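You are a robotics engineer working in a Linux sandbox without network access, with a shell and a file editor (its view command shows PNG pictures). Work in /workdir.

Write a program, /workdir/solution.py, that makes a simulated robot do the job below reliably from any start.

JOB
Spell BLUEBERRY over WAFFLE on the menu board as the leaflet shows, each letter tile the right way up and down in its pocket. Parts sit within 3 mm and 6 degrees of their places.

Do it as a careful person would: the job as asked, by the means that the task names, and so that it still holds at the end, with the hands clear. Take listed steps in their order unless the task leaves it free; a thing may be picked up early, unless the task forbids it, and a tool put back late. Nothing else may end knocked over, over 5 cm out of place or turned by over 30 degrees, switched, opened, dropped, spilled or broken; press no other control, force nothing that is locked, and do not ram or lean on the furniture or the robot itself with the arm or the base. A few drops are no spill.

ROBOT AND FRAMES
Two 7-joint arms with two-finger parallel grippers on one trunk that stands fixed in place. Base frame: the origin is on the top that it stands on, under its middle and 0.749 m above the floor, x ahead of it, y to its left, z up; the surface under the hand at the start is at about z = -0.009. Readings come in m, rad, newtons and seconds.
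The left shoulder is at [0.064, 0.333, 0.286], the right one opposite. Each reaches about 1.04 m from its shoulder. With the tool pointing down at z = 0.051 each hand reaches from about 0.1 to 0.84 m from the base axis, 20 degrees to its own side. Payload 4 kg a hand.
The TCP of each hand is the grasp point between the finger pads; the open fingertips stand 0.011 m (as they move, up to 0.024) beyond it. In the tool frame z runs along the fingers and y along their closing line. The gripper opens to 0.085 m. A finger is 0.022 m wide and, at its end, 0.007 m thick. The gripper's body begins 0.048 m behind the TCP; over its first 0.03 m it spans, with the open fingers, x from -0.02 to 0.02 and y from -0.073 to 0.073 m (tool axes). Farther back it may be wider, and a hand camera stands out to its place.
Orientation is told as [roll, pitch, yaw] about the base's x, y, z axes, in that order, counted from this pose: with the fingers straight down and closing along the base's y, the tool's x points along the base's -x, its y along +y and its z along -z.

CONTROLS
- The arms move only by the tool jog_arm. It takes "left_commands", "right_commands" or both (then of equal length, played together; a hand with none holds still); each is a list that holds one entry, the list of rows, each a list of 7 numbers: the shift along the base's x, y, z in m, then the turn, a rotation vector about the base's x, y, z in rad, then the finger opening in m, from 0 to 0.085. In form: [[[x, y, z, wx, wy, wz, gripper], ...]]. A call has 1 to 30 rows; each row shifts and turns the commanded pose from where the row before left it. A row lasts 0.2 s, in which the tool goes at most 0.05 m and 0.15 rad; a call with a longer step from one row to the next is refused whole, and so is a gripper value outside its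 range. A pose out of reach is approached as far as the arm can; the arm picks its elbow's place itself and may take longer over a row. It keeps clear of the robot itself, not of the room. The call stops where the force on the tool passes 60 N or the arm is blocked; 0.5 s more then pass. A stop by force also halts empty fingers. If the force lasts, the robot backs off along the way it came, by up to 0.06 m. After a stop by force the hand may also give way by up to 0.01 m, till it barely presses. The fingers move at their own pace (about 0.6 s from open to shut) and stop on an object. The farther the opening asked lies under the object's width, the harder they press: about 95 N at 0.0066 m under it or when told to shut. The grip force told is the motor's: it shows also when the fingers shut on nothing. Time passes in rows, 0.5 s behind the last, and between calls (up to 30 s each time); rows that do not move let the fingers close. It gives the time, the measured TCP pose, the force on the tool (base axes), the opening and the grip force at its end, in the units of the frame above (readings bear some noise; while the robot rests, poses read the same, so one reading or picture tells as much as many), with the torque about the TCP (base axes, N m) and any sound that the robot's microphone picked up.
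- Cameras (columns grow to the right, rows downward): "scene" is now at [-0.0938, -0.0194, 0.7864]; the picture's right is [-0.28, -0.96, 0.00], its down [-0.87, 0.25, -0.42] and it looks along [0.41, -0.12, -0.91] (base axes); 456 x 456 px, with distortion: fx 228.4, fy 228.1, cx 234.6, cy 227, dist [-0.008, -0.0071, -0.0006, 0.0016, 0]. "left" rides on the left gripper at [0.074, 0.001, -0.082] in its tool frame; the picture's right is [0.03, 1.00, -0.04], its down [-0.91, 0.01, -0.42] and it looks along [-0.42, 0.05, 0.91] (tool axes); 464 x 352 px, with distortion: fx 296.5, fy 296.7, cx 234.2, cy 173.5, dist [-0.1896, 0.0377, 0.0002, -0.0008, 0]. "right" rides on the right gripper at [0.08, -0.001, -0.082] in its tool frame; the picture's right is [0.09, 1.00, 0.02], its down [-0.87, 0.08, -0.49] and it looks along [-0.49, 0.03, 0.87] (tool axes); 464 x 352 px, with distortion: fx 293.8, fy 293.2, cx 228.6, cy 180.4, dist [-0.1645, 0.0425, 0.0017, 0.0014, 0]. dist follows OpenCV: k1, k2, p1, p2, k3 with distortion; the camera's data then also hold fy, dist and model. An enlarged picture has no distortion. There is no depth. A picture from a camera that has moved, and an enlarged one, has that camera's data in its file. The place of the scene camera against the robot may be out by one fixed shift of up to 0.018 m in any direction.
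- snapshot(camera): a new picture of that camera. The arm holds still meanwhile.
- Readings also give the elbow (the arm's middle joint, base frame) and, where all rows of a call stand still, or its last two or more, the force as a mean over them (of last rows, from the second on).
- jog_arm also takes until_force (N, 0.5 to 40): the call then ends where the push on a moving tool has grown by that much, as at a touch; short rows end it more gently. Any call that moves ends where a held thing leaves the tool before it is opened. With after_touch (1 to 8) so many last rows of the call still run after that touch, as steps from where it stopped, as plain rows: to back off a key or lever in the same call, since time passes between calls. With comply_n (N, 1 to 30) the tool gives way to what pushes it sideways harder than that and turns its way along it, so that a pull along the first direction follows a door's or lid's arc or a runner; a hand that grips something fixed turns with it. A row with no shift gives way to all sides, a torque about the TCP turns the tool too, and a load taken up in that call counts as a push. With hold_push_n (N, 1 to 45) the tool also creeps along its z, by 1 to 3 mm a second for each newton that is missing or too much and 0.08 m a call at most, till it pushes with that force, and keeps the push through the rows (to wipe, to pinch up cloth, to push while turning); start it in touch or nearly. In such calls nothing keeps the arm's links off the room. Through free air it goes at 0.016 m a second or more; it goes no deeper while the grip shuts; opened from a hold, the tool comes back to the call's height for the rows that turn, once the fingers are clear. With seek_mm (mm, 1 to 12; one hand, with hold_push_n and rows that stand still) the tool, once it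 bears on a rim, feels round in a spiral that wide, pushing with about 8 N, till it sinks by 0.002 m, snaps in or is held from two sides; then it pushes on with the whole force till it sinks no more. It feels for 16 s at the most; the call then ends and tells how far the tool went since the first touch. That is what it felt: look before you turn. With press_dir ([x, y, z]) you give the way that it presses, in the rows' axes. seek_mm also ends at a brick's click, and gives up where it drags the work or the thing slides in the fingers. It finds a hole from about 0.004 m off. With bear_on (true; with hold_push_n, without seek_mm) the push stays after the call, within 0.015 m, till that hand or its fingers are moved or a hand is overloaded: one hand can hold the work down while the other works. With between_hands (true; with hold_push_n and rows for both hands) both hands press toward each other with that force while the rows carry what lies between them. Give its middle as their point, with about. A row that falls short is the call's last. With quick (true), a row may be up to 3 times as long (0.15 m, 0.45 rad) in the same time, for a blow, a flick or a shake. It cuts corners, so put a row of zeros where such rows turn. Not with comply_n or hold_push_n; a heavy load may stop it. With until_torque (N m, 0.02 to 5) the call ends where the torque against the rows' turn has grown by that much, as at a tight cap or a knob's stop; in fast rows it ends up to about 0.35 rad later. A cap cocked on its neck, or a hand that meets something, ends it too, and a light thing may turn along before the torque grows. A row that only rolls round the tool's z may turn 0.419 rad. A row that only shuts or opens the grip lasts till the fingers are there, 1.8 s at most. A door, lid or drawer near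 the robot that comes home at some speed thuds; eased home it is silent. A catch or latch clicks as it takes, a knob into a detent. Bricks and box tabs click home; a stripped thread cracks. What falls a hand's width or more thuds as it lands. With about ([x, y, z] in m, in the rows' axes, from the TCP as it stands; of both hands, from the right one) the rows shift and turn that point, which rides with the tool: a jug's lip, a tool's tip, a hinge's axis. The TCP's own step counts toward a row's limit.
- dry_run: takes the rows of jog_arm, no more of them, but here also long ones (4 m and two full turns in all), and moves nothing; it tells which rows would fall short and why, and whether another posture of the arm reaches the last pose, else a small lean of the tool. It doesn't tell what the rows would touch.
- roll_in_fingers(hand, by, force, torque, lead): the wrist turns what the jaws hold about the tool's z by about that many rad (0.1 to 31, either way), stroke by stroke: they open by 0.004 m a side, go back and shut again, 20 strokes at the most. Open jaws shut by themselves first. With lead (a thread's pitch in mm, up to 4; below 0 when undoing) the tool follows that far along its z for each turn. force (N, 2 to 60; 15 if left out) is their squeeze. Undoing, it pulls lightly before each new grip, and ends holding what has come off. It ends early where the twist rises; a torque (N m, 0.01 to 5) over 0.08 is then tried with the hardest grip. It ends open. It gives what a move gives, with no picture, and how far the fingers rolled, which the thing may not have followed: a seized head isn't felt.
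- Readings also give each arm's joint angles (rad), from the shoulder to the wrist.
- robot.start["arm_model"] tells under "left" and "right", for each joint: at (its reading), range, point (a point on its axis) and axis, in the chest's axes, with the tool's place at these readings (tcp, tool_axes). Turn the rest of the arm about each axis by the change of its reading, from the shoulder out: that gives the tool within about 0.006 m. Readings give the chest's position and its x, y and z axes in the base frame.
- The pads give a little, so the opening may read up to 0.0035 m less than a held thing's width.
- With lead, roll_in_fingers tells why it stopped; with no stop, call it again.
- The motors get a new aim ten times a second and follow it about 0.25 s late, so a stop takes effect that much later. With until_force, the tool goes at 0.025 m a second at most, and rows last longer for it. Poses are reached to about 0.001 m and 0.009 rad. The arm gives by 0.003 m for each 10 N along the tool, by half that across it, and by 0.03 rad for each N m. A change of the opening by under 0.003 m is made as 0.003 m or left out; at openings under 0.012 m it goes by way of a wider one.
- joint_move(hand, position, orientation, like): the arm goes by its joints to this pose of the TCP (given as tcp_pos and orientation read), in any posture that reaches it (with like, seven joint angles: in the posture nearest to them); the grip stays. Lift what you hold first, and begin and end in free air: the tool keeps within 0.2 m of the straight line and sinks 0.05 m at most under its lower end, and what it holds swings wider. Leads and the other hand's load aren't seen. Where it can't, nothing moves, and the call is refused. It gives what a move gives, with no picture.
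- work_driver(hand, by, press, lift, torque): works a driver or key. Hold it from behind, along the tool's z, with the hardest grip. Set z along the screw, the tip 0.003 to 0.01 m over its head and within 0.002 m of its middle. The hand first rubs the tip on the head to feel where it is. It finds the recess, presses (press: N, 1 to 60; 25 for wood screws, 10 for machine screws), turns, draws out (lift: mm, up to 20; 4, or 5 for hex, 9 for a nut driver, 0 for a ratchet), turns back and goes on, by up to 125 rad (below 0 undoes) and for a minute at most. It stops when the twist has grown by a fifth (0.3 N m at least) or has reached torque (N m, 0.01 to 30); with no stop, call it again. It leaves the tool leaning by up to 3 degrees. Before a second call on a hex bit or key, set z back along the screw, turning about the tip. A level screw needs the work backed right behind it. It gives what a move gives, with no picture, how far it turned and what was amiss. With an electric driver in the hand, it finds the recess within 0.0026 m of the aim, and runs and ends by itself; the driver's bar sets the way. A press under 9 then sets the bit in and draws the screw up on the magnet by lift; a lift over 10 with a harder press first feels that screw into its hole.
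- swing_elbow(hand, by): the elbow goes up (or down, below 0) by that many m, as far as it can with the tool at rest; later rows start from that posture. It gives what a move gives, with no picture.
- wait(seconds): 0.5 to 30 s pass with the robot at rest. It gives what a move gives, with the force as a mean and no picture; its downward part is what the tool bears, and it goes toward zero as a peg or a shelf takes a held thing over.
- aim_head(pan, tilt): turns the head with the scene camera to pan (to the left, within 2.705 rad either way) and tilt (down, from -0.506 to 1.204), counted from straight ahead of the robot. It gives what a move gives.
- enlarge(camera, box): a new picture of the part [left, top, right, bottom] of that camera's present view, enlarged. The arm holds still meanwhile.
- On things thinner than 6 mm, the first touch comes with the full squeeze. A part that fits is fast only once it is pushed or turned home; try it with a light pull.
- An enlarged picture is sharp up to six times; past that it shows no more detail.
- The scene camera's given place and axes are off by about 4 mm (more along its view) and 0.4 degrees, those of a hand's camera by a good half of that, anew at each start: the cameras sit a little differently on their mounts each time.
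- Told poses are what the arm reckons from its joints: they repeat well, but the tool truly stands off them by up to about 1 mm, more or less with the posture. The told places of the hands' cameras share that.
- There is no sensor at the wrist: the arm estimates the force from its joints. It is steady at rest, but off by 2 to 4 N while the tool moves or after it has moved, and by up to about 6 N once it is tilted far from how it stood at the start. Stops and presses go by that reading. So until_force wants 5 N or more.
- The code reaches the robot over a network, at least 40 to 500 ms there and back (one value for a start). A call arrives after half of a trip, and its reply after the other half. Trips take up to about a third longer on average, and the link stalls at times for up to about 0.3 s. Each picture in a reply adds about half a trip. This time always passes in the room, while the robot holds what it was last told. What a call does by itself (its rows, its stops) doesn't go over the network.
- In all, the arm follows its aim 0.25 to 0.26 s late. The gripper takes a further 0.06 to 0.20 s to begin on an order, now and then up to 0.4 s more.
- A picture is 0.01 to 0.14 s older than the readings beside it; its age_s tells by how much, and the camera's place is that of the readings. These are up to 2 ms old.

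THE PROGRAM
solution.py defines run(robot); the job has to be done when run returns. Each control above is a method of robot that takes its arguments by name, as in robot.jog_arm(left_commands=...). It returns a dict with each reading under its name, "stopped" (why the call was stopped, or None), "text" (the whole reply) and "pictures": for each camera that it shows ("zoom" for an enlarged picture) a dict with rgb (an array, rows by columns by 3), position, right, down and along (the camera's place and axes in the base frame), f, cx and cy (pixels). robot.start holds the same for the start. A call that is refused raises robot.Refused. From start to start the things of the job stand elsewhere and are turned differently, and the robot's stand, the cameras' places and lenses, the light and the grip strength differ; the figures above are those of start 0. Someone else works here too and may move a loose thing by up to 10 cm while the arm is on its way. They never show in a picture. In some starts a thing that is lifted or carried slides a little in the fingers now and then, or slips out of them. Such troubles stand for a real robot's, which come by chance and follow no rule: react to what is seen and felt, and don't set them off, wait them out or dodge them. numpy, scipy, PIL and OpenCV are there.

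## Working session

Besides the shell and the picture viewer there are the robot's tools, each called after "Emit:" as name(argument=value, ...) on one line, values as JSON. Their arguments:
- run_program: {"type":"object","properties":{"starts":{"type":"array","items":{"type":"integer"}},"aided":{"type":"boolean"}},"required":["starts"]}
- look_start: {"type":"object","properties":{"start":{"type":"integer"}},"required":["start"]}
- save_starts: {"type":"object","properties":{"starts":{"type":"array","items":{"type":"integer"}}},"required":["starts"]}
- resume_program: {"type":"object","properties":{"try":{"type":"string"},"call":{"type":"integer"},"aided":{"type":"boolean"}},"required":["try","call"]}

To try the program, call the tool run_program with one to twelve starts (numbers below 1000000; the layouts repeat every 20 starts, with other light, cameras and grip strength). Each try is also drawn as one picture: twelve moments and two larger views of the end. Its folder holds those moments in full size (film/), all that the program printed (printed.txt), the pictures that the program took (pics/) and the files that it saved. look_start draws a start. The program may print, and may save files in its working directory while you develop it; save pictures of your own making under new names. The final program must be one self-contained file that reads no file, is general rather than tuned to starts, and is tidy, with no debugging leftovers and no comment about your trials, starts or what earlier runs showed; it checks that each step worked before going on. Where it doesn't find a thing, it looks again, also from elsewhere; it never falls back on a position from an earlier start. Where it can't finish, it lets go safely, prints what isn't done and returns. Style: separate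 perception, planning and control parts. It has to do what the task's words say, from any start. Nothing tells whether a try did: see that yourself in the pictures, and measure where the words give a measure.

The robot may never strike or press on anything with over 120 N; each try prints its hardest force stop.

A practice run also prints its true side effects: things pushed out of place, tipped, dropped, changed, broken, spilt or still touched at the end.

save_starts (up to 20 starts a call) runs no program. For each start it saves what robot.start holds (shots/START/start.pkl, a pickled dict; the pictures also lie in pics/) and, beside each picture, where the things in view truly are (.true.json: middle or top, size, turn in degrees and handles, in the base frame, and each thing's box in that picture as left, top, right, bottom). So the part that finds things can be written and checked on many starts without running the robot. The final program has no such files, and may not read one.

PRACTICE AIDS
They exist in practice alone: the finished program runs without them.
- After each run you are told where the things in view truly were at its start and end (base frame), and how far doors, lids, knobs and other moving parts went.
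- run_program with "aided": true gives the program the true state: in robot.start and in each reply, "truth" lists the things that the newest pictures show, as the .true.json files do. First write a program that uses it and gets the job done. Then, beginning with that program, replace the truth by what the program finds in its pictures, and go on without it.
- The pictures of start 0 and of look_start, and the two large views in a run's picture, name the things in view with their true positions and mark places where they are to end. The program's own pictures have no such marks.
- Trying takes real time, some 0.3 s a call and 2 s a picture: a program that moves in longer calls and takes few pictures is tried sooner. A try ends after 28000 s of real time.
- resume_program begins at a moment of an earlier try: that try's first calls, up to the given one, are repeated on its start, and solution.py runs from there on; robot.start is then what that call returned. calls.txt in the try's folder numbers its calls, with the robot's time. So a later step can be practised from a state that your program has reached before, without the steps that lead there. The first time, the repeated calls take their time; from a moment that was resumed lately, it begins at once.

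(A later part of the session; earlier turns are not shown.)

```bash
cd /workdir && cat src/31_tiles.py src/32_blanks.py src/33_board.py
```

```text
# =============================================================================
# Perception: tiles
# =============================================================================

Reading = namedtuple("Reading", "letter pose match")

INK_GRID = grid(30 * MM, 30 * MM, 0.25 * MM)
FACE_GRID = grid(14 * MM, 18 * MM, 1 * MM)
SHAPE_GRID = grid(2.4, 2.4, 0.2)[..., :2]  # in standard deviations of the ink
LYING = (0.01, 0.01, 1e-6, 1e-6, 1e-6, 0.3)
LEVEL = (0.01, 0.01, 0.02, 5e-4, 5e-4, 0.3)
FREE = (0.01, 0.01, 0.02, 0.3, 0.3, 0.3)


@lru_cache(None)
def glyph_edges(letter):
    return joined(along_line(a, b, 0.7 * MM, min(1.0 * MM, 0.3 * np.linalg.norm(b - a)))
                  for line in outlines(GLYPHS[letter]) for a, b in zip(line, np.roll(line, -1, 0)))


@lru_cache(None)
def glyph_ink(letter):
    ink = np.zeros(INK_GRID.shape[:2], np.uint8)
    lines = [np.round(ink_pixels(line) * 16).astype(np.int32) for line in outlines(GLYPHS[letter])]
    cv2.fillPoly(ink, lines, 1, shift=4)
    return cv2.GaussianBlur(ink.astype(np.float32), (0, 0), 3)


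def ink_pixels(points):
    return (points[..., :2] - INK_GRID[0, 0, :2]) / (0.25 * MM)


def spread(points):
    """The mean of 2-d points, and the matrix that gives a round cloud their spread."""
    values, vectors = np.linalg.eigh(np.cov(points.T))
    return points.mean(axis=0), vectors * np.sqrt(np.maximum(values, 1e-12)) @ vectors.T


@lru_cache(None)
def glyph_shapes():
    """Every letter at every turn, stretched to a round spread so that slant drops out."""
    shapes, entries = [], []
    for letter in GLYPHS:
        mean, stretch = spread(INK_GRID[glyph_ink(letter) > 0.5][:, :2])
        for angle in np.radians(np.arange(0, 360, 4)):
            to_face = stretch @ turn(UP * angle)[:2, :2]
            shapes.append(-sample(glyph_ink(letter), ink_pixels(mean + SHAPE_GRID @ to_face.T)))
            entries.append((letter, mean, to_face))
    return standardised(np.reshape(shapes, (len(shapes), -1))), entries


def dark_spots(view, top):
    """Dark patches of about a letter's size with a bright edge all round: (mask, points)."""
    spots = []
    for level in np.geomspace(30, 215, 16):
        count, labels, stats, _ = cv2.connectedComponentsWithStats(
            (view.grey < level).astype(np.uint8), connectivity=4)
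        for k in np.nonzero(stats[1:count, 4] > 25)[0] + 1:
            x, y, w, h, area = stats[k]
            if min(x, y) < 2 or x + w > view.size[0] - 2 or y + h > view.size[1] - 2:
                continue
            rows, columns = np.nonzero(labels[y:y + h, x:x + w] == k)
            pixels = np.c_[columns + x, rows + y][::1 + area // 400]
            points = view.on_level(pixels, top)[:, :2]
            narrow, wide = np.sqrt(np.abs(np.linalg.eigvalsh(np.cov(points.T))))
            if not (2 * MM < narrow and 5.5 * MM < wide < 16 * MM):
                continue
            mask = (labels == k).astype(np.uint8)
            width = 2 * int(1.5 + 0.05 * max(w, h)) + 1
            around = cv2.dilate(mask, np.ones((width, width), np.uint8)) > mask
            ink, white = np.percentile(view.grey[mask > 0], 20), np.median(view.grey[around])
            if white > 1.25 * ink + 8:
                spots.append((abs((level - ink) / (white - ink) - 0.6), mask, points))
    kept = []
    for _, mask, points in sorted(spots, key=lambda spot: spot[0]):
        if not any(np.linalg.norm(points.mean(0) - other.mean(0)) < 1.5 * MM for _, other in kept):
            kept.append((mask, points))
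    return kept


def unshaded(values, shown):
    """Values at the shown points of FACE_GRID, less their mean and their slope over the face."""
    slopes = FACE_GRID[shown] + UP
    return values - slopes @ np.linalg.lstsq(slopes, values, rcond=None)[0]


def face_match(view, letter, pose, scale):
    """How well the picture shows this letter's face at this pose, up to 1, whatever the shading."""
    points = apply(pose, FACE_GRID * scale)
    shown = view.shows(points, 0)
    if shown.mean() < 0.6:
        return 0.0
    pair = np.c_[np.sqrt(sample(view.grey, view.project(points))[shown]),
                 -sample(glyph_ink(letter), ink_pixels(FACE_GRID))[shown]]
    seen, drawn = unit(unshaded(pair, shown).T)
    return float(seen @ drawn)


def fit_tile(view, letter, pose, scale, freedom):
    reaches = np.array([2.2, 1.5, 0.8, 0.5]) * MM
    pose = fit_edges(view, pose, scale, glyph_edges(letter), reaches, freedom).pose
    return Reading(letter, pose, face_match(view, letter, pose, scale))


def letter_guesses(view, mask, points, top):
    """The likeliest letters for a dark patch: (letter, four face points, where they lie)."""
    mean, stretch = spread(points)
    level = np.insert(mean + SHAPE_GRID @ stretch, 2, top, axis=-1)
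    soft = cv2.GaussianBlur(mask.astype(np.float32), (0, 0), 0.04 * np.sqrt(mask.sum()) + 0.3)
    shapes, entries = glyph_shapes()
    scores = shapes @ standardised(-sample(soft, view.project(level)).ravel())
    by_letter = scores.reshape(len(GLYPHS), -1)
    peaks = ((by_letter >= np.roll(by_letter, 1, 1)) & (by_letter > np.roll(by_letter, -1, 1))).ravel()
    square = np.array([[-1, -1], [1, -1], [1, 1], [-1, 1]]) * 1.2
    for k in np.argsort(-scores * peaks)[:3]:
        if scores[k] > max(0.62, scores.max() - 0.12):
            letter, middle, to_face = entries[k]
            yield letter, middle + square @ to_face.T, mean + square @ stretch


def first_poses(view, face, seen, top):
    """Poses that bring face points onto the points `seen` of the level `top`: flat, then slanted."""
    a, b = face - face.mean(axis=0), seen - seen.mean(axis=0)
    axes = turn(UP * np.arctan2((a[:, 0] * b[:, 1] - a[:, 1] * b[:, 0]).sum(), (a * b).sum()))
    poses = [frame(np.r_[seen.mean(axis=0) - axes[:2, :2] @ face.mean(axis=0), top], axes)]
    local = apply(inverse(view.pose), np.insert(seen, 2, top, axis=1))
    _, rotvecs, shifts, _ = cv2.solvePnPGeneric(
        np.insert(face, 2, 0, axis=1), np.ascontiguousarray(local[:, :2] / local[:, 2:]),
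        np.eye(3), None, flags=cv2.SOLVEPNP_IPPE)
    return poses + [view.pose @ frame(shift.ravel(), turn(rotvec.ravel()))
                    for rotvec, shift in zip(rotvecs, shifts)
                    if np.isfinite(rotvec).all() and np.isfinite(shift).all()]


def read_tiles(view, top, scale):
    """All tiles whose letter the picture shows. `top` is about the height of their faces."""
    found = []
    for mask, points in dark_spots(view, top):
        readings = []
        for letter, face, seen in letter_guesses(view, mask, points, top):
            level, *slanted = first_poses(view, face * scale, seen, top)
            reading = fit_tile(view, letter, level, scale, LEVEL)
            if view.pixel_size(level[:3, 3]) < 1.3 * MM:
                for pose in [reading.pose] + [pose for pose in slanted if tilt_of(pose) < 1.9]:
                    other = fit_tile(view, letter, pose, scale, FREE)
                    if other.match > max(reading.match + 0.008, 0.88):
                        reading = other
            readings.append(reading)
        found += [reading for reading in readings if reading.match > 0.82]
    kept = []
    for reading in sorted(found, key=lambda reading: -reading.match):
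        if all(view.apart(other.pose[:3, 3], reading.pose[:3, 3]) > 12 * MM for other in kept):
            kept.append(reading)
    return kept


# =============================================================================
# Perception: tiles by their outline
# =============================================================================

BLANK = "?"  # stands for the letter of a tile that lies on another face
RESTS = turn(np.pi * np.array([  # on its back, on an end, on a side, and the reverse of these
    (0, 0, 0), (0.5, 0, 0), (0, 0.5, 0), (1, 0, 0), (-0.5, 0, 0), (0, -0.5, 0)]))


def tile_height(axes):
    return np.abs(axes[2]) @ TILE


@lru_cache(None)
def tile_edges():
    """Points on a tile's edges, from its middle, and the normals of the two faces at each."""
    normals = np.r_[np.eye(3), -np.eye(3)]
    return np.swapaxes([((a + b + share * np.cross(a, b)) * (TILE / 2 - 0.4 * MM), a, b)
                        for a, b in itertools.combinations(normals, 2) if a @ b == 0
                        for share in np.linspace(-0.75, 0.75, 4)], 0, 1)


def outline_match(views, middles, scale, width):
    """For each pose of a tile's middle: how much paler its outline is inside than outside."""
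    points, first, second = tile_edges()
    axes, places = middles[:, :3, :3], middles[:, None, :3, 3]
    inner, outer = ((points * scale + out * unit(first + second)) @ axes.swapaxes(1, 2) + places
                    for out in (-width, width))
    met, length = 0, 1
    for view in views:
        rays = (view.eye - places) @ axes - points
        outline = ((rays * first).sum(axis=2) > 0) != ((rays * second).sum(axis=2) > 0)
        shown = outline & view.shows(outer)
        step = sample(view.pale, view.project(inner)) - sample(view.pale, view.project(outer))
        met += (np.tanh(4 * step) * shown).sum(axis=1)
        length += 0.7 * shown.sum(axis=1) + 0.3 * outline.sum(axis=1)
    return met / length


def pale_spots(view, level):
    """Places of this level where the picture shows a pale patch of about a tile's size."""
    def wider_than(width, image):
        disc = cv2.getStructuringElement(cv2.MORPH_ELLIPSE, (round(width / PLAN_STEP),) * 2)
        return cv2.morphologyEx(image, cv2.MORPH_OPEN, disc)

    points = PLAN_GRID + level * UP
    plan = np.exp(sample(view.pale, view.project(points)))
    excess = wider_than(15 * MM, plan * view.shows(points)) - 1.5 * wider_than(63 * MM, plan)
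    excess = cv2.GaussianBlur(np.maximum(excess, 0), (0, 0), 3)
    while excess.max() > 10:
        spot = points.reshape(-1, 3)[excess.argmax()]
        excess[np.linalg.norm(points - spot, axis=2) < 0.04] = 0
        yield spot


def fit_outline(views, place, levels, scale):
    """Match and middle of the tile that the first view shows at a place, by a narrowing search.

    The search starts from all ways in which a tile can rest on these levels.
    """
    generator, pixel = np.random.default_rng(0), views[0].project(place)
    middles = np.array([
        frame(views[0].on_level(pixel, level + tile_height(rest) * scale / 2), turn(UP * yaw) @ rest)
        for level in levels for rest in RESTS[:3] for yaw in np.arange(12) * np.pi / 12])
    for width, kept in np.geomspace((5 * MM, len(middles)), (1.2 * MM, 2), 14):
        tries = np.repeat(middles, 1500 // len(middles), axis=0)
        changes = generator.normal(0, width / 2, (len(tries), 6))
        changes[::len(tries) // len(middles)] = 0
        tries[:, :3, 3] += changes[:, :3]
        tries[:, :3, :3] = tries[:, :3, :3] @ turn(changes[:, 3:] / (20 * MM))
        scores = outline_match(views, tries, scale, width).reshape(len(middles), -1)
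        best = np.argsort(-scores.max(axis=1))[:round(kept)]
        middles = tries[best * scores.shape[1] + scores.argmax(axis=1)[best]]
    return scores.max(), middles[0]


def lettered_face(views, middle, scale):
    """The pose of the broad face that bears the letter: one that shows ink, else a hidden one."""
    def ink(pose):
        points, contrasts = apply(pose, FACE_GRID * 0.85 * scale), []
        for view in views:
            shown = view.shows(points)
            if unit(view.eye - pose[:3, 3]) @ pose[:3, 2] > 0.3 and shown.mean() > 0.35:
                shades = np.log1p(sample(view.grey, view.project(points))[shown])
                contrasts.append(unshaded(shades, shown).std())
        return np.median(contrasts) if contrasts else 0.16

    faces = [middle @ frame(axes=rest) @ frame(-TILE_MIDDLE * scale) for rest in RESTS[::3]]
    note("ink", *map(float, map(ink, faces)))
    return max(faces, key=ink)


# =============================================================================
# Perception: board and leaflet
# =============================================================================

PLAN_STEP = 3 * MM
PLAN_GRID = grid(0.5, 1.05, PLAN_STEP) + [0.3, 0, 0]  # the table top within the arms' reach

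# How far a fit may move the board: the search widths of its passes in mm, and its freedom.
BOARD_FAR = ((8, 6, 4, 2.5, 1.5, 1), (0.02, 0.02, 0.05, 0.01, 0.01, 0.1))
BOARD_NEAR = ((4, 2.5, 1.5, 1), (0.02, 0.02, 1e-4, 3e-4, 3e-4, 0.1))
BOARD_SHIFTED = ((2.5, 1.5, 1), (1e-4, 1e-4, 1e-7, 1e-7, 1e-7, 1e-7))


def board_edges(eye, filled):
    """Edges of the heading, the rims and the filled pockets' letters, as seen from `eye`."""
    parts = [along_line(end, start, 1.5 * MM, 0.5 * MM) for start, end in outlines(HEADING)]
    for (number, pocket), axis, sign in itertools.product(enumerate(POCKETS), (0, 1), (-1, 1)):
        out = sign * np.eye(3)[axis]
        line = pocket + np.outer(np.linspace(-0.8, 0.8, 14) * RIM_INNER[1 - axis], np.cross(UP, out))
        beyond = (eye - pocket) @ out
        shared = np.linalg.norm(POCKETS - pocket - 2 * RIM_OUTER[axis] * out, axis=1).min() < MM
        if beyond < RIM_OUTER[axis] and not shared:
            parts.append((line + RIM_OUTER[axis] * out + RIM_HEIGHT * UP, np.tile(out, (14, 1))))
        if beyond > RIM_INNER[axis] and number not in filled:
            edge = RIM_INNER[axis] * out + RIM_HEIGHT * UP
            slanted = (beyond - RIM_INNER[axis]) / eye[2] > RIM_CHAMFER[0] / RIM_CHAMFER[1]
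            edge += RIM_CHAMFER[0] * out if slanted else -RIM_CHAMFER[1] * UP
            parts.append((line + edge, np.tile(-out, (14, 1))))
    points, dark = joined(parts)
    shares = np.linspace(0, (TILE[2] - points[:, 2:]) / (eye[2] - points[:, 2:]), 5)
    sight_lines = points + shares * (eye - points)
    shown, letters = np.ones(len(points), bool), []
    for number in filled:
        inside = np.abs(sight_lines - POCKETS[number])[..., :2] < TILE[:2] / 2 + 2 * MM
        shown &= ~inside.all(axis=-1).any(axis=0)
        ink, to_ink = glyph_edges(SPELLING[number])
        letters.append((ink[::6] + POCKETS[number] + TILE[2] * UP, to_ink[::6]))
    return joined([(points[shown], dark[shown])] + letters)


def fit_board(view, pose, scale, filled, search):
    edges = board_edges(apply(inverse(pose), view.eye) / scale, filled)
    return fit_edges(view, pose, scale, edges, np.array(search[0]) * MM, search[1])


def shows_frame(view, pose, scale):
    """Is the frame brighter than the slate beside it, on all sides that are in view?"""
    ends = (BOARD[:2] - FRAME_WIDTH) / 2 * np.array([(-1, -1), (1, -1), (1, 1), (-1, 1)])
    shares = []
    for start, end in zip(ends, np.roll(ends, -1, 0)):
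        points, inward = along_line(start, end, 4 * MM, 20 * MM)
        pairs = apply(pose, (np.array([points, points + 14 * MM * inward]) + RIM_HEIGHT * UP) * scale)
        wood, slate = sample(view.rgb[..., 0], view.project(pairs))[:, view.shows(pairs).all(axis=0)]
        if len(wood) > 8:
            shares.append(np.mean(wood > 1.3 * slate))
    return min(shares, default=0) > 0.6


def board_pattern(brightness):
    """What marks the board in a plan: the dark slate, and thin bright lines."""
    smooth = cv2.GaussianBlur(brightness, (0, 0), 3)
    lines = cv2.GaussianBlur(brightness, (0, 0), 1) - smooth
    return np.dstack([np.tanh(3 * (0.6 - smooth)) * 0.4, np.tanh(8 * lines / (smooth + 0.1))])


@lru_cache(None)
def board_template(yaw, scale):
    points = apply(flat(0, 0, 0, -yaw), grid(0.25, 0.25, PLAN_STEP / 3))[..., :2] / scale

    def inside(middle, half):
        return (np.abs(points[..., 0] - middle[0]) < half[0]) & (np.abs(points[..., 1] - middle[1]) < half[1])

    slate = inside((0, 0), BOARD[:2] / 2 - FRAME_WIDTH)
    for pocket in POCKETS:
        slate &= inside(pocket, RIM_INNER) | ~inside(pocket, RIM_OUTER)
    brightness = cv2.resize(1 - 0.7 * slate.astype(np.float32), None, fx=1 / 3, fy=1 / 3,
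                            interpolation=cv2.INTER_AREA)
    return board_pattern(brightness) * inside((0, 0), BOARD[:2] / 2)[1::3, 1::3, None]


def board_guesses(view, level):
    """The likeliest poses of the board on about this level, best first."""
    points = PLAN_GRID + UP * level
    shown = view.shows(points)
    if shown.sum() < 1000:
        return []
    red = sample(view.rgb[..., 0], view.project(points))
    plan = board_pattern(red / np.median(red[shown])) * shown[..., None]
    x, y, width, height = cv2.boundingRect(shown.astype(np.uint8))
    plan, points = (a[y:y + height, x:x + width] for a in (plan, points))
    margin = len(board_template(0, 1)) // 2
    plan = np.pad(plan, ((margin, margin), (margin, margin), (0, 0)))
    guesses = []
    for yaw, scale in itertools.product(np.radians(np.arange(-180, 180, 3)), (0.96, 1.04)):
        scores = cv2.matchTemplate(plan, board_template(yaw, scale), cv2.TM_CCORR)
        place = points.reshape(-1, 3)[scores.argmax()]
        guesses.append((scores.max() / scale, flat(*place, yaw), scale))
    return [guess[1:] for guess in sorted(guesses, key=lambda guess: -guess[0])[:4]]


def find_board(view, level, scale, filled):
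    """The board's fit in a picture that shows a good part of it, else None."""
    fits = []
    for pose, seeming in board_guesses(view, level):
        pose = shifted(pose, (pose[:3, 3] - view.eye) * (scale / seeming - 1))
        for slip in (-2, 0, 2):
            start = pose @ frame((slip * RIM_OUTER[0] * scale, 0, 0))
            fits.append(fit_board(view, start, scale, filled, BOARD_FAR))
    return max(filter(is_certain, fits), key=lambda fit: fit.met.sum(), default=None)


def is_certain(fit):
    """The pockets repeat, so a fit is certain only where it meets the heading too."""
    heading = fit.met[fit.points[:, 2] == 0]
    return heading.sum() > 60 and heading.mean() > 0.65 and fit.met.mean() > 0.45


def find_leaflet(view, board, table, scale):
    """The leaflet's corners, from its foot: a long line from coloured table to grey paper."""
    greyness = (view.rgb.min(axis=2) + 5) / (view.rgb.max(axis=2) + 5)
    middle = apply(board, (0, BOARD[1] / 2 * scale + 0.07, 0))
    lines = []
    for yaw in yaw_of(board) + np.radians(np.arange(-35, 35.1, 0.5)):
        points = apply(flat(*middle[:2], table, yaw), grid(0.4, 0.09, 2 * MM))
        on_board = (np.abs(apply(inverse(board), points)) < BOARD * scale / 2)[..., :2].all(axis=-1)
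        plan = sample(greyness, view.project(points))
        rise = np.clip(plan[4:] - plan[:-4], 0, 0.6) * (view.shows(points) & ~on_board)[2:-2]
        row = rise.sum(axis=1).argmax()
        lines.append((rise[row], plan[row + 4], points[row + 2].copy()))
    rise, behind, line = max(lines, key=lambda line: line[0].sum())
    if rise.sum() < 15:
        return None
    step, shown = np.percentile(rise, 75), view.shows(line)
    paper = behind > np.median(behind[rise >= step]) - 0.55 * step
    gain = np.cumsum(np.where(paper, np.where(rise > 0.35 * step, 1, -0.3), -4))
    last = np.argmax(gain - np.minimum.accumulate(gain))
    first = np.argmin(gain[:last + 1])
    foot = line[last] - line[first]
    width = np.linalg.norm(foot)
    if width < 0.3 or not shown[max(first - 4, 0):last + 5].all():
        return None
    return apply(flat(*(line[first] + line[last]) / 2, np.arctan2(foot[1], foot[0])), LEAFLET * width)
```

```bash
cd /workdir && cat src/34_calibrate.py src/35_world.py
```

```text
# =============================================================================
# Perception: calibration
# =============================================================================

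class Thing:
    """A tile (with its letter) or the board (without)."""

    def __init__(self, pose, letter=None):
        self.pose, self.letter = pose, letter
        self.pixel = np.inf  # the pixel size of the picture that gave the pose
        self.pocket = None  # the number of its own pocket, once it is seen to sit there


Sighting = namedtuple("Sighting", "thing camera told points ideal noise")


def sighting(view, thing, pose, points, scale):
    """Where a view shows these points of a thing that lies flat on the table."""
    local = apply(inverse(view.pose) @ pose, points * scale)
    noise = np.hypot(0.4 / view.focal[0], 0.5 * MM / local[:, 2:])
    return Sighting(thing, view.camera, view.told, points, local[:, :2] / local[:, 2:], noise)


def calibrate(sightings, table, scale):
    """Camera fixes, table height, scale and poses of things that agree best with all sightings."""
    cameras = ("scene",) + SIDES
    things = list(dict.fromkeys(s.thing for s in sightings))
    counts = [len(s.points) for s in sightings]
    which = np.repeat([things.index(s.thing) for s in sightings], counts)
    camera = np.repeat([cameras.index(s.camera) for s in sightings], counts)
    told = np.repeat([s.told for s in sightings], counts, axis=0)
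    points, ideal, noise = joined((s.points, s.ideal, s.noise) for s in sightings)
    heights = np.array([TILE[2] if thing.letter else SLATE_HEIGHT for thing in things])
    expected = np.r_[np.zeros(18), table, scale]
    leeway = np.r_[np.repeat([0.02, 0.015, 0.006, 0.01, 0.006, 0.01], 3), 0.03, 0.1]

    def unpack(x):
        fixes = np.array([frame(fix[:3], turn(fix[3:])) for fix in x[:18].reshape(3, 6)])
        places = x[20:].reshape(-1, 3)
        poses = np.tile(np.eye(4), (len(things), 1, 1))
        poses[:, :3, :3] = turn(places[:, 2:] * UP)
        poses[:, :3, 3] = np.c_[places[:, :2], x[18] + heights * x[19]]
        return fixes, poses

    def misses(x, softness):
        fixes, poses = unpack(x)
        eyes = told @ fixes[camera]
        seen = np.einsum("nij,nj->ni", poses[which, :3, :3], points * x[19]) + poses[which, :3, 3]
        local = np.einsum("ni,nij->nj", seen - eyes[:, :3, 3], eyes[:, :3, :3])
        miss = ((local[:, :2] / local[:, 2:] - ideal) / noise).ravel()
        return np.r_[miss / (1 + miss ** 2 / 4) ** softness, (x[:20] - expected) / leeway]

    x = np.concatenate([expected] + [(*thing.pose[:2, 3], yaw_of(thing.pose)) for thing in things])
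    for softness in (0.25, 0.45):  # wild sightings count less and less
        x = least_squares(misses, x, args=(softness,), x_scale="jac", max_nfev=30).x
    fixes, poses = unpack(x)
    note("calibrated", len(sightings), np.std(misses(x, 0)), x[:20])
    return dict(zip(cameras, fixes)), x[18], x[19], dict(zip(things, poses))


# =============================================================================
# Perception: the map
# =============================================================================

CLOSE = 0.8 * MM  # the pixel size up to which a picture tells how a tile sits


class World:
    """What is known about the table top."""

    def __init__(self):
        self.fixes = {camera: np.eye(4) for camera in ("scene",) + SIDES}
        self.table, self.scale = 0.0, 1.0
        self.doubt = 0.03  # how far off all places may be until the cameras are calibrated
        self.board = self.leaflet = None
        self.board_in_doubt = False
        self.tiles = []
        self.lost_at = None  # where a tile last went missing
        self.early_views, self.sightings = [], []  # what the calibration goes by
        self.places = []  # where things of the job were seen: nothing tall stands among them
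        self.bare = np.zeros(PLAN_GRID.shape[:2], bool)

    # ---- questions

    def pocket(self, number):
        """The pose of a tile that is down in this pocket."""
        return self.board.pose @ frame((POCKETS[number] + TILE[2] * UP) * self.scale)

    def filled(self):
        return [tile.pocket for tile in self.tiles if tile.pocket is not None]

    def loose(self, letters=(*GLYPHS, BLANK)):
        return [tile for tile in self.tiles if tile.letter in letters and tile.pocket is None]

    def on_table(self, pose):
        """Does a tile at this pose lie flat on the table, face up?"""
        return abs(pose[2, 3] - self.level(TILE[2])) < MM and tilt_of(pose) < 0.01

    def fallen(self):
        return [tile for tile in self.loose(SPELLING + BLANK) if not self.on_table(tile.pose)]

    def missing(self):
        """Are tiles needed that are not on the map, with their letter or as blank ones?"""
        letters = Counter(tile.letter for tile in self.tiles)
        return sum((Counter(SPELLING) - letters).values()) > letters[BLANK]

    def tile_box(self, pose):
        return Box(pose @ frame(TILE_MIDDLE * self.scale), TILE * self.scale / 2)

    def resting(self, place, axes):
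        """The pose of a tile with these axes that rests on the table at a place."""
        middle = frame((*place[:2], self.level(tile_height(axes) / 2)), axes)
        return middle @ frame(-TILE_MIDDLE * self.scale)

    def board_box(self):
        return Box(at_height(self.board.pose, self.level(BOARD[2] / 2)), BOARD * self.scale / 2)

    def area(self):
        """The part of the table that the job takes up, from the floor to the ceiling."""
        lines = ConvexHull(np.array(self.places)[:, :2]).equations if self.places else [[0, 0, 9]]
        return Convex(np.insert(lines, 2, 0, axis=1))

    def level(self, height):
        return self.table + height * self.scale

    def over_board(self, pose):
        return (np.abs(apply(inverse(self.board.pose), pose[:3, 3])) < BOARD * self.scale / 2)[:2].all()

    def behind_leaflet(self, eye, place):
        return self.leaflet and self.leaflet.distance(np.linspace(eye, place, 200)).min() < 0

    def hidden(self, eye, place):
        line = np.linspace(eye, place, 200)
        return (self.behind_leaflet(eye, place) or HEAD_MAST.distance(line).min() < 0
                or HEAD_PLATE.distance(line).min() < 10 * MM)

    def faces(self, eye, pose):
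        """Does a tile at this pose turn its face to an eye, with nothing between?"""
        return unit(eye - pose[:3, 3]) @ pose[:3, 2] > 0.72 and not self.hidden(eye, pose[:3, 3])

    # ---- board and leaflet

    def search_board(self, view):
        """Look for the board in the whole picture; true if it is there."""
        fit = find_board(view, self.level(SLATE_HEIGHT), self.scale, self.filled())
        if fit and not self.board:
            self.scale *= (view.eye[2] - self.level(SLATE_HEIGHT)) / (view.eye[2] - fit.pose[2, 3])
            self.board = Thing(fit.pose)
        if fit:
            self.move_board(self.lowered(view, fit.pose, SLATE_HEIGHT))
        return bool(fit)

    def board_fit(self, view, search):
        view = view.without(self.tile_box(tile.pose) for tile in self.loose())
        fit = fit_board(view, self.board.pose, self.scale, self.filled(), search)
        note("board fit", fit.met.sum(), fit.met.mean())
        return fit if fit.met.mean() > 0.7 and tilt_of(fit.pose) < 0.05 else None

    def track_board(self, view):
        """Bring the board's pose up to date, and give the fit if the picture shows enough of it."""
        fit = self.board_fit(view, BOARD_FAR if self.doubt else BOARD_NEAR)
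        if not fit or fit.met.sum() < 150 or (self.doubt and fit.met.mean() < 0.85):
            return None
        met = fit.points[fit.met]
        self.sightings.append(sighting(view, self.board, fit.pose, met[::25], self.scale))
        if view.camera in SIDES:
            middle = frame(met.mean(axis=0) * [1, 1, 0] * self.scale)
            self.move_board(self.lowered(view, fit.pose @ middle, SLATE_HEIGHT) @ inverse(middle))
        return fit

    def sighted_pocket(self, view, number):
        """A pocket as a picture from over it shows it; None if the board is not there."""
        fit = self.track_board(view)
        if not fit and not shows_frame(view, self.board.pose, self.scale):
            return None
        fit = fit or self.board_fit(view, BOARD_SHIFTED) or self.board
        place = apply(fit.pose, (POCKETS[number] + TILE[2] * UP) * self.scale)
        return frame(place, self.board.pose[:3, :3])

    def move_board(self, pose):
        note("board", (pose[:3, 3] - self.board.pose[:3, 3]) / MM, np.degrees(yaw_of(pose)))
        self.board.pose = pose
        self.places.extend(self.board_box().corners())
        for tile in self.tiles:
            self.move_tile(tile, tile.pose if tile.pocket is None else self.pocket(tile.pocket))

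    def search_leaflet(self, view):
        points = find_leaflet(view, self.board.pose, self.table, self.scale)
        if points is not None:
            self.leaflet = Convex(ConvexHull(points).equations)
        return points is not None

    def shun_behind_board(self):
        """With no leaflet found, keep out of all the room where it could stand."""
        foot = at_height(self.board.pose, self.table) @ frame((0, BOARD[1] / 2 * self.scale, 0))
        self.leaflet = Convex(ConvexHull(apply(foot, LEAFLET * (0.52, 0.6, 0.45))).equations)

    # ---- tiles

    def lowered(self, view, pose, height):
        """The flat pose at this height over the table that lies on the same line of sight."""
        return flat(*view.on_level(view.project(pose[:3, 3]), self.level(height))[0], yaw_of(pose))

    def settled(self, view, reading):
        """A reading's pose, set onto the table or the slate if it lies there; None if no tile."""
        place = reading.pose[:3, 3]
        pixel = view.pixel_size(place)
        leeway = self.doubt + 20 * pixel * np.linalg.norm(place - view.eye)
        if self.behind_leaflet(view.eye, place):
            return None
        for on_board in (False, True):
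            pose = self.lowered(view, reading.pose, TILE[2] + on_board * SLATE_HEIGHT)
            least, most = -leeway - 12 * MM, leeway + (1.5 if on_board else 7) * MM
            if self.over_board(pose) == on_board and least < place[2] - pose[2, 3] < most:
                lying = fit_tile(view, reading.letter, pose, self.scale, LYING)
                if lying.match > reading.match - 0.02:
                    return lying.pose
        foot = self.tile_box(reading.pose).corners()[:, 2].min() - self.table
        if (pixel < 1.5 * CLOSE and reading.match > 0.9 and self.shows_face(view, reading.pose)
                and -leeway - 3 * MM < foot < 0.04):
            return shifted(reading.pose, (view.eye - place) * max(-foot, 0) / (view.eye - place)[2])
        return None

    def is_credible(self, view, reading, pose):
        """A letter that is cut off may look like another, and a print elsewhere like a tile."""
        known = {tile.letter for tile in self.tiles if near(tile.pose, pose, 0.015)}
        if known - {reading.letter, BLANK} and not self.shows_face(view, pose):
            return False
        width = 2 * MM + view.pixel_size(pose[:3, 3])
        return (self.over_board(pose) or reading.match > 0.96
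                or outline_match([view], self.tile_box(pose).pose[None], self.scale, width) > 0.35)

    def see_tiles(self, view):
        """Enter the tiles that the picture shows; drop those that it should show and doesn't."""
        seen = []
        for reading in read_tiles(view, self.level(TILE[2] + SLATE_HEIGHT / 2), self.scale):
            pose = self.settled(view, reading)
            if pose is not None and self.is_credible(view, reading, pose):
                seen.append(self.enter(view, reading.letter, pose))
        gone = [tile for tile in self.tiles if tile not in seen and self.is_gone(view, tile, seen)]
        note("tiles", "".join(tile.letter for tile in seen), "gone", "".join(tile.letter for tile in gone))
        for tile in gone:
            self.forget(tile)
        return seen

    def is_gone(self, view, tile, seen):
        pose, middle = tile.pose, self.tile_box(tile.pose).pose
        if any(near(middle, self.tile_box(other.pose).pose, 0.013) for other in seen):
            return True
        view = view.without(self.tile_box(other.pose) for other in self.fallen() if other in seen)
        return (tile.letter != BLANK and self.in_plain_view(view, pose)
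                and fit_tile(view, tile.letter, pose, self.scale, LYING).match < 0.8)

    def forget(self, tile):
        self.tiles.remove(tile)
        self.lost_at = tile.pose[:3, 3]

    def enter(self, view, letter, pose):
        """Put a tile on the map. A poorer picture moves a known tile only where they disagree."""
        place = pose[:3, 3]
        poor = view.camera == "scene" or not self.shows_face(view, pose)
        pixel = view.pixel_size(place) + poor * CLOSE
        apart = {tile: view.apart(tile.pose[:3, 3], place) for tile in self.tiles
                 if tile.letter == letter and abs(wrap(yaw_of(tile.pose) - yaw_of(pose))) < 0.3}
        tile = min(apart, key=apart.get, default=None)
        if tile is None or apart[tile] > max(0.018, self.doubt):
            tile = Thing(pose, letter)
            self.tiles.append(tile)
            self.places.append(place)
            note("new tile", letter, pose[:3, 3], np.degrees(yaw_of(pose)), np.degrees(tilt_of(pose)))
        if pixel < max(tile.pixel, CLOSE) or apart[tile] > 3 * MM + 3 * pixel:
            tile.pixel = pixel
            self.move_tile(tile, pose)
        if self.on_table(pose):
            points = np.array([[-4, -4, 0], [4, 4, 0]]) * MM
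            self.sightings.append(sighting(view, tile, pose, points, self.scale))
        return tile

    def move_tile(self, tile, pose):
        tile.pose = pose
        tile.pocket = next((number for number, letter in enumerate(SPELLING)
                            if letter == tile.letter and near(pose, self.pocket(number), 2.2 * MM, 0.06)), None)

    def shows_face(self, view, pose):
        return view.shows(apply(pose, FACE_GRID * self.scale), 4).mean() > 0.95

    def in_plain_view(self, view, pose):
        return (view.camera in SIDES and view.pixel_size(pose[:3, 3]) < 1.5 * CLOSE
                and self.shows_face(view, pose) and self.faces(view.eye, pose))

    def held_tile(self, view, letter, expected):
        """The pose of the tile between the fingers, or None."""
        starts = [shifted(expected, -slid * MM * UP) for slid in (0, 3, 6, 9)]
        starts += [reading.pose for reading in read_tiles(view, expected[2, 3], self.scale)
                   if reading.letter == letter]
        fits = [fit_tile(view, letter, start, self.scale, FREE) for start in starts]
        fits = [fit for fit in fits if fit.match > 0.72 and near(fit.pose, expected, 0.016, 0.8)]
        if not fits:
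            return None
        best = max(fits, key=lambda fit: fit.match)
        note("held match", best.match, np.concatenate(step_between(expected, best.pose)) * 1e3)
        if near(best.pose, expected, 1, 0.06):
            best = fit_tile(view, letter, frame(best.pose[:3, 3], expected[:3, :3]), self.scale, LEVEL)
        return best.pose

    # ---- tiles that show no letter

    def without_tiles(self, view):
        return view.without(self.tile_box(tile.pose) for tile in self.tiles)

    def outline_at(self, views, place):
        levels = [self.level(height) for height in (0, SLATE_HEIGHT, SLATE_HEIGHT + TILE[2])]
        return fit_outline(views, place, levels, self.scale)

    def blank_places(self, view):
        """Where the picture shows things like tiles that are not on the map."""
        view = self.without_tiles(view)
        return [spot for spot in pale_spots(view, self.level(0.03))
                if not self.behind_leaflet(view.eye, spot) and self.area().distance(spot) < 0.15
                and self.outline_at([view], spot)[0] > 0.78]

    def see_blank(self, views, place):
        """Enter the tile that pictures from above and from all round show at a place, if any."""
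        views = [self.without_tiles(view) for view in views]
        fits = [self.outline_at(views[k:] + views[:k], spot) for k in range(2)
                for spot in pale_spots(views[k], place[2]) if np.linalg.norm(spot - place) < 0.04]
        match, middle = max(fits, key=lambda fit: fit[0], default=(0, None))
        note("blank", float(match), len(views), place, middle is not None and middle[2, :3])
        if match > 0.5:
            self.tiles.append(Thing(lettered_face(views, middle, self.scale), BLANK))

    # ---- table and cameras

    def see_table(self, view):
        """Note where the picture shows nothing but the even, coloured table top."""
        points = PLAN_GRID + self.table * UP
        plan = cv2.GaussianBlur(sample(view.rgb, view.project(points)), (0, 0), 0.7) + 5
        contrast = np.abs(plan - cv2.GaussianBlur(plan, (0, 0), 4)).max(axis=2) / plan.max(axis=2)
        bare = (contrast < 0.1) & (plan.min(axis=2) < 0.6 * plan.max(axis=2))
        self.bare = np.where(view.shows(points, 12), bare, self.bare)

    def see(self, view):
        """Bring the map up to date with a picture, and give the tiles that it shows."""
        if self.doubt:
            self.early_views.append(view)
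        if view.camera == "scene":
            self.see_table(view)
        self.track_board(view)
        return self.see_tiles(view)

    def calibrate(self):
        """Make all pictures so far agree, and draw the map anew from them."""
        for doubt in (5 * MM, 0):
            self.fixes, self.table, self.scale, poses = calibrate(self.sightings, self.table, self.scale)
            views, self.doubt = self.early_views, doubt
            self.tiles, self.places, self.early_views, self.sightings = [], [], [], []
            self.move_board(at_height(poses.get(self.board, self.board.pose), self.level(SLATE_HEIGHT)))
            for view in views:
                view.pose = view.told @ self.fixes[view.camera]
                self.see(view)
```

```bash
cd /workdir && cat src/40_routes.py src/41_moves.py
```

```text
# =============================================================================
# Planning: room and routes
# =============================================================================

HIGH = 0.37  # a TCP height at which the hand clears everything on the table

Route = namedtuple("Route", "tools posture")  # the poses of its rows, and the posture at its end


def to_polar(chain, tool):
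    """A tool pose as heading and radius of the wrist, height, lean (two numbers) and roll."""
    wrist = apply(tool, -UP * chain.hand_length) - chain.foot
    heading = np.arctan2(wrist[1], wrist[0])
    axes = turn(-UP * heading) @ tool[:3, :3] @ TOOL_DOWN
    lean = unit(np.cross(UP, axes[:, 2])) * tilt_of(axes)
    roll = wrap(yaw_of(turn(-lean) @ axes) - np.pi)
    return np.array([heading, np.hypot(*wrist[:2]), tool[2, 3], lean[0], lean[1], roll])


def from_polar(chain, polar):
    heading, radius, height, lean_x, lean_y, roll = polar
    axes = turn(UP * heading) @ turn((lean_x, lean_y, 0)) @ turn(UP * (roll + np.pi)) @ TOOL_DOWN
    wrist = chain.foot + radius * bearing(heading)
    return at_height(frame(wrist + axes[:, 2] * chain.hand_length, axes), height)


def row_count(a, b):
    shift, rotvec = step_between(a, b)
    return max(np.linalg.norm(shift) / 0.035, np.linalg.norm(rotvec) / 0.12)


def straight(a, b, step=np.inf):
    """The poses of the rows that lead straight from a to b."""
    shift, rotvec = step_between(a, b)
    count = int(max(row_count(a, b), np.linalg.norm(shift) / step)) + 1
    return [frame(a[:3, 3] + shift * share, turn(rotvec * share) @ a[:3, :3])
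            for share in np.arange(1, count + 1) / count]


def curved(chain, stops):
    """The poses of the rows that lead round the arm's foot through these polar stops."""
    poses = []
    for a, b in zip(stops, stops[1:]):
        probes = [from_polar(chain, polar) for polar in np.linspace(a, b, 5)]
        count = int(4 * max(map(row_count, probes, probes[1:])) + 0.999)
        poses += [from_polar(chain, polar) for polar in np.linspace(a, b, count + 1)[1:]]
    return poses


def detours(start, goal):
    """Polar stops from start to goal: the direct way first, then higher and wider ones."""
    for height, radius in itertools.product((0, 0.14, 0.22, HIGH), (None, 0.42, 0.33, 0.54)):
        vias = np.array([start, goal])
        vias[:, 2] = np.maximum(vias[:, 2], height)
        if radius:
            vias[:, 1], vias[:, 3:5] = radius, 0
        yield [start, *vias, goal]


def strain(chain, tools):
    """How awkward tool poses are for the arm with its elbow up; infinite if out of reach."""
    def dot(a, b):
        return np.sum(a * b, axis=-1)

    x, y, z, place = np.moveaxis(np.asarray(tools)[..., :3, :], -1, 0)
    line = place - z * chain.hand_length - chain.points[1]
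    span = np.linalg.norm(line, axis=-1)
    upper, lower = np.linalg.norm(np.diff(chain.points[[1, 3, 5]], axis=0), axis=1)
    drop = np.arccos(np.clip((lower ** 2 + span ** 2 - upper ** 2) / (2 * lower * span), -1, 1))
    sideways = unit(np.cross(UP, line))
    forearm = unit(line * np.cos(drop)[..., None] + np.cross(sideways, line) * np.sin(drop)[..., None])
    hinge = unit(np.cross(forearm, z))
    bend = np.arccos(np.clip(dot(forearm, z), -1, 1))
    twist = np.abs(np.arctan2(dot(hinge, x), -dot(hinge, y)))
    excess = np.array([(0.32 - span) / 0.04, (span - 0.66) / 0.04, (0.4 - bend) / 0.2,
                       (twist - 2.6) / 0.25, (0.2 - dot(hinge, sideways)) / 0.5])
    in_reach = (0.265 < span) & (span < 0.715) & (bend < 1.95)
    return np.where(in_reach, np.sum(np.maximum(excess, 0) ** 2, axis=0), np.inf)


class Unseen(namedtuple("Unseen", "area table")):
    """Where tall things may stand: outside the area of the job, the farther the higher."""

    def distance(self, points):
        height = points[..., 2] - self.table
        return np.maximum(0.08 + 0.7 * height - self.area.distance(points), height - 0.29)


class Room:
    """The free room of one arm, as the map shows it, with one tile left out."""

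    def __init__(self, world, chains, side, without=None):
        self.chain = chains[side]
        self.world = world
        self.tall = [(solid, 4 * MM if chain is self.chain else 20 * MM)
                     for chain in chains.values() for solid in chain.stand]
        self.tall += [(solid, 4 * MM) for solid in HEAD_POST]
        self.tall.append((Unseen(world.area(), world.table), 0))
        if world.leaflet:
            self.tall.append((world.leaflet, 10 * MM + world.doubt))
        self.tiles = [world.tile_box(tile.pose) for tile in world.tiles if tile is not without]
        self.low = self.tiles + [Convex(np.array([[0, 0, 1, -world.table]]))]
        if world.board:
            self.low.append(world.board_box())

    def holds(self, balls, margin):
        solids = self.tall + [(solid, margin + self.world.doubt) for solid in self.low]
        return all((solid.distance(balls[:, :3]) - balls[:, 3]).min() > gap for solid, gap in solids)

    def holds_tile(self, pose):
        face = apply(pose, grid(*TILE[:2] / 2, 4 * MM) * self.world.scale)
        return all(box.distance(face).min() > 2 * MM for box in self.tiles)

    def holds_hand(self, tools, opening, margin, load=None):
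        """Is the hand clear at all these poses? `load` is the pose of a tile in the tool frame."""
        balls = np.r_[hand_balls(opening), WRIST_BALLS]
        if load is not None:
            balls = np.r_[balls, np.c_[self.world.tile_box(load).corners(), np.zeros(8)]]
        return self.holds(np.concatenate([placed(tool, balls) for tool in tools]), margin)

    def follow(self, posture, tools):
        """The posture in which the arm ends these poses; None if it can't keep to them."""
        others = [solid for solid, _ in self.tall
                  if not any(solid is own for own in self.chain.stand)]
        slack = min(0.08, self.chain.slack(posture.angles) - 0.02)
        for tool in tools:
            before, posture = posture, self.chain.reach(posture, tool)
            links = self.chain.link_balls(posture)[21:]
            if (not near(posture.tool, tool, 1 * MM, 0.01) or self.chain.slack(posture.angles) < slack
                    or np.abs(posture.angles - before.angles).max() > 0.4
                    or any((solid.distance(links[:, :3]) < links[:, 3]).any() for solid in others)):
                return None
        return posture

    def routes(self, posture, start, goal, opening, load=None, then=()):
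        """Clear ways from start to goal after which the arm can also go through the poses `then`."""
        if strain(self.chain, goal) == np.inf or not self.holds_hand([goal], opening, 5 * MM, load):
            return
        first, last = to_polar(self.chain, start), to_polar(self.chain, goal)
        rolled = -posture.angles[6] * np.sign(posture.jacobian[3:, 6] @ posture.tool[:3, 2])
        first[5] = rolled + wrap(first[5] - rolled)
        rolls = [last[5]] + [last[5] - 2 * np.pi * np.sign(last[5])] * int(abs(last[5]) > 1.8)
        for ways in zip(*(detours(first, np.r_[last[:5], roll]) for roll in rolls)):
            for stops in ways:
                tools = curved(self.chain, stops) or [goal]
                if self.holds_hand(tools, opening, 5 * MM, load):
                    end = self.follow(posture, tools)
                    if end and self.follow(end, then):
                        yield Route(tools, end)


# =============================================================================
# Planning: grips, moves and viewpoints
# =============================================================================

# A grip's quarter is its turn about the face; even ones close along the letter's height, as
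# the pockets need. Its lean is about the closing line, and lifts the camera if positive.
Grip = namedtuple("Grip", "side quarter lean cost width tool")  # `tool` is in the tile's frame
Move = namedtuple("Move", "cost tile grip source target pocket")  # no pocket: onto the table

FACINGS = np.arange(8) * np.pi / 4


def face_holds(leans, depths, offsets):
    """Ways to hold a tile from over its face, as lean in degrees, cost and fingertips' place.

    Depths of the fingers' lowest corner and offsets along the tile's side are in mm.
    """
    return [(lean, max(lean / 38, -lean / 14) + (10 - depth) / 2 + abs(offset) / 7,
             np.array([offset * MM - corner, 0, abs(corner) - depth * MM]))
            for lean, depth, offset in itertools.product(leans, depths, offsets)
            for corner in [PAD[0] / 2 * np.sin(np.radians(lean))]]


PLAIN_HOLDS = face_holds((0, 12, 24, 35, -12), (10,), (0,))
ALL_HOLDS = face_holds((0, 12, 24, 35, 45, -12, -24, -35, -45), (10, 7), (0, -7, 7))
TURNING_HOLDS = PLAIN_HOLDS + [
    (lean, 1, TILE_MIDDLE + (8 * abs(out[0]) - 1) * MM * out)
    for lean in np.r_[-7:-1, 2:9] * 22.5 for out in [turn((0, np.radians(lean), 0)) @ UP]]


def grips(holds, scale):
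    for quarter, (lean, cost, tip) in itertools.product(range(4), holds):
        width = TILE[1 - quarter % 2] * scale
        axes = turn((0, np.radians(lean), 0)) @ TOOL_DOWN
        tool = frame(tip * scale - axes[:, 2] * fingertip(width), axes)
        for side in SIDES:
            yield Grip(side, quarter, lean, cost, width, flat(0, 0, 0, quarter * np.pi / 2) @ tool)


def is_tumbled(pose):
    return tilt_of(pose) > 0.7


def cheapest_legs(costs, tolls, goals):
    """The cheapest way from pose 0 to a goal: its cost, and (pose, grip) to take and leave by turns.

    `costs` holds the cost of each grip at each pose, `tolls` that of a stop at each pose.
    """
    left = np.where(goals, 0, np.inf)
    for _ in range(4):
        leaving = costs + (left + tolls)[:, None]
        taking = costs + leaving.min(axis=0)
        left = np.minimum(left, taking.min(axis=1))
    legs, stop = [], 0
    while 0 < left[stop] < np.inf:
        grip = taking[stop].argmin()
        legs += [(stop, grip), (stop := leaving[:, grip].argmin(), grip)]
    return left[0], legs


class Planner:
    """Chooses what to do next from the map and the arms' postures."""

    def __init__(self, world, chains):
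        self.world, self.chains = world, chains
        self.setbacks = Counter()

    def room(self, side, without=None):
        return Room(self.world, self.chains, side, without)

    # ---- grips

    def hover(self, pose, grip):
        """The tool's pose when it has lifted the tile at `pose` over all other tiles."""
        bottom = self.world.tile_box(pose).corners()[:, 2].min()
        carried = self.world.level(SLATE_HEIGHT + TILE[2]) + 12 * MM
        return shifted(pose @ grip.tool, UP * max(carried - bottom, 0.03))

    def descent(self, pose, grip):
        return straight(self.hover(pose, grip), pose @ grip.tool, 0.02)

    def opening(self, room, pose, grip):
        """The widest opening with which the hand gets down to a tile at `pose`, or None."""
        way, widest = self.descent(pose, grip), None
        for opening in grip.width + 2 * np.array([2, 3.5, 5]) * MM:
            if not room.holds_hand(way, opening, 1.5 * MM):
                break
            widest = opening
        return widest

    def reach_costs(self, poses, choice):
        """For each pose of a tile and each grip: how awkward it is for the arm."""
        poses = np.array([poses, [shifted(pose, 0.04 * UP) for pose in poses]])
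        costs = np.full((poses.shape[1], len(choice)), np.inf)
        for k, grip in enumerate(choice):
            tools = poses @ grip.tool
            steep = (tools[0, :, 2, 2] < -0.6) & (np.abs(tools[0, :, 2, 1]) < 0.6)
            costs[steep, k] = grip.cost + strain(self.chains[grip.side], tools[:, steep]).max(axis=0)
        return costs

    def grip_costs(self, tile, pose, choice):
        """For each grip: how awkward it is on the tile at this pose, among all other things."""
        rooms = {side: self.room(side, tile) for side in SIDES}
        costs = self.reach_costs([pose], choice)[0]
        for k in np.nonzero(costs < np.inf)[0]:
            grip = choice[k]
            opening = self.opening(rooms[grip.side], pose, grip)
            costs[k] += 2 - (opening - grip.width) / (5 * MM) if opening else np.inf
            costs[k] += sum(self.setbacks[grip[:length]] for length in (1, 2, 3))
        return costs

    def avoid(self, grip):
        """Make grips like one that went wrong less attractive."""
        for length in (1, 2, 3):
            self.setbacks[grip[:length]] = 2 * self.setbacks[grip[:length]] + 0.15 * length

    # ---- moves

    def free_spots(self, tile, toward):
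        """Poses on bare table, between a tile and where it is to go."""
        world = self.world
        room = cv2.distanceTransform(world.bare.astype(np.uint8), cv2.DIST_L2, 5) * PLAN_STEP
        spots = PLAN_GRID[::5, ::5][room[::5, ::5] > 0.04] + world.level(TILE[2]) * UP
        others = [world.tile_box(other.pose) for other in world.tiles if other is not tile]
        for solid in others + [world.board_box()]:
            spots = spots[solid.distance(spots) > 0.045]
        kept = []
        for spot in sorted(spots, key=lambda s: np.linalg.norm(2 * s - tile.pose[:3, 3] - toward)):
            if len(kept) < 16 and all(np.linalg.norm(spot - other) > 0.09 for other in kept):
                kept.append(spot)
        rests = RESTS if is_tumbled(tile.pose) else RESTS[:1]
        return [world.resting(spot, turn(UP * yaw) @ rest)
                for spot, rest, yaw in itertools.product(kept, rests, FACINGS)]

    def first_blocked(self, tile, legs, postures):
        """Which leg, as (tile pose, grip) for taking and leaving by turns, can't be gone? Or None."""
        rooms, postures = {side: self.room(side, tile) for side in SIDES}, dict(postures)
        openings = [self.opening(rooms[grip.side], pose, grip) for pose, grip in legs]
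        if None in openings:
            return openings.index(None)
        for k, (pose, grip) in enumerate(legs):
            posture, load = postures[grip.side], inverse(grip.tool) if k % 2 else None
            routes = rooms[grip.side].routes(posture, posture.tool, self.hover(pose, grip),
                                             openings[k], load, then=self.descent(pose, grip))
            if not (route := next(routes, None)):
                return k
            postures[grip.side] = route.posture
        return None

    def best_move(self, tile, number, choice, postures, limit):
        """The first move of the cheapest way under a cost limit that works, or None.

        The way leads into the pocket if the tile has its letter, else face up onto a free spot.
        Where one grip can't do that, it stops on free spots for another grip or arm.
        """
        pocket, wanted = self.world.pocket(number), tile.letter == SPELLING[number]
        spots = self.free_spots(tile, pocket[:3, 3])
        poses = [tile.pose, pocket] + spots
        goals = [False, wanted] + [not wanted and self.world.on_table(spot) for spot in spots]
        places = np.array(poses)[:, :3, 3]
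        tolls = 1.5 + np.linalg.norm(places[:, None] - places[:2], axis=2).sum(axis=1)
        tolls[:2] = np.inf, 0.01
        costs = self.reach_costs(poses, choice)
        costs[:2] = [self.grip_costs(tile, pose, choice) for pose in poses[:2]]
        costs[1, [grip.quarter % 2 == 1 or grip.lean < 0 or not wanted for grip in choice]] = np.inf
        for _ in range(60):
            cost, legs = cheapest_legs(costs, tolls, goals)
            if cost >= limit:
                break
            blocked = self.first_blocked(tile, [(poses[i], choice[k]) for i, k in legs], postures)
            stop, k = legs[1 if blocked is None else blocked]
            if blocked is None:
                return Move(cost, tile, choice[k], tile.pose, poses[stop], number if stop == 1 else None)
            costs[stop, [grip[:3] == choice[k][:3] for grip in choice]] = np.inf
            costs[:, k] += 0.1
        return None

    def next_move(self, number, postures):
        """The move that this pocket needs next, or None.

        Tiles that have fallen come first, then those with its letter, then what hems those in.
        """
        world = self.world
        wanted = world.loose(SPELLING[number] + BLANK)
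        neighbours = [tile for tile in world.loose(SPELLING) if tile not in wanted
                      and any(near(tile.pose, other.pose, 0.07) for other in wanted)]
        for tiles in (world.fallen(), wanted, neighbours):
            best = None
            for holds in (PLAIN_HOLDS, ALL_HOLDS):
                for tile in tiles:
                    choice = grips(TURNING_HOLDS if is_tumbled(tile.pose) else holds, world.scale)
                    limit = best.cost if best else np.inf
                    best = self.best_move(tile, number, list(choice), postures, limit) or best
                if best and (best.cost < 6 or holds is ALL_HOLDS):
                    return best
        return None

    def resting_places(self, move, near_to):
        """Poses at which a tile that is held can be set down instead."""
        room = self.room(move.grip.side)
        poses = [move.source] if self.world.on_table(move.source) else []
        for pose in poses + self.free_spots(move.tile, near_to):
            if (strain(room.chain, pose @ move.grip.tool) < np.inf and room.holds_tile(pose)
                    and self.opening(room, pose, move.grip)):
                yield pose

    # ---- viewpoints

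    def parking(self, side):
        chain = self.chains[side]
        return from_polar(chain, (np.sign(chain.foot[1]) * np.pi / 2, 0.45, HIGH, 0, 0, 0))

    @staticmethod
    def viewpoint(aim, facing, lean, distance):
        """The tool pose whose camera looks at `aim`, with the camera's side turned to `facing`."""
        axes = turn(UP * (facing + np.pi)) @ turn((0, lean, 0)) @ TOOL_DOWN
        return frame(aim - axes @ (CAMERA_PLACE + distance * CAMERA_AXIS), axes)

    def viewpoints(self, aim, distance, active, facings=FACINGS, leans=(0.45, 0.2)):
        """(side, tool pose) for looking down on a place, the easiest first."""
        views = []
        for side, facing, lean in itertools.product(SIDES, facings, leans):
            tool = self.viewpoint(aim, facing, lean, distance)
            cost = strain(self.chains[side], tool) + 0.5 * (side != active) + abs(lean - leans[0])
            if cost < np.inf and not self.world.hidden(apply(tool, CAMERA_PLACE), aim):
                views.append((cost, side, tool))
        return [view[1:] for view in sorted(views, key=lambda view: view[0])]

    def calibration_views(self, side):
        """For each of several turns and leans of the hand: its viewpoints on tiles, best first."""
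        chain = self.chains[side]
        aims = np.array([thing.pose[:3, 3] for thing in self.world.tiles + [self.world.board]])
        company = np.exp(-(np.linalg.norm(aims - aims[:, None], axis=2) / 0.14) ** 2).sum(axis=1)
        for roll, lean, distance in ([(roll, 0, 0.32) for roll in (-2.3, -0.8, 0.8, 2.3)]
                                     + [(roll, 0.4, 0.23) for roll in (2.3, 0.8, -0.8, -2.3)]):
            tools = [self.viewpoint(aim, np.arctan2(*(aim - chain.foot)[1::-1]) + roll, lean, distance)
                     for aim in aims]
            costs = [strain(chain, tool) + ((np.linalg.norm(aim - chain.foot) - 0.42) / 0.15) ** 2
                     for aim, tool in zip(aims, tools)]
            yield [(side, tools[k]) for k in np.argsort(costs - company)]


def densest(cells):
    """The place of the plan round which most of these cells lie."""
    density = cv2.GaussianBlur(cells.astype(np.float32), (0, 0), 0.08 / PLAN_STEP) * cells
    return PLAN_GRID.reshape(-1, 3)[np.argmax(density > 0.93 * density.max())]
```

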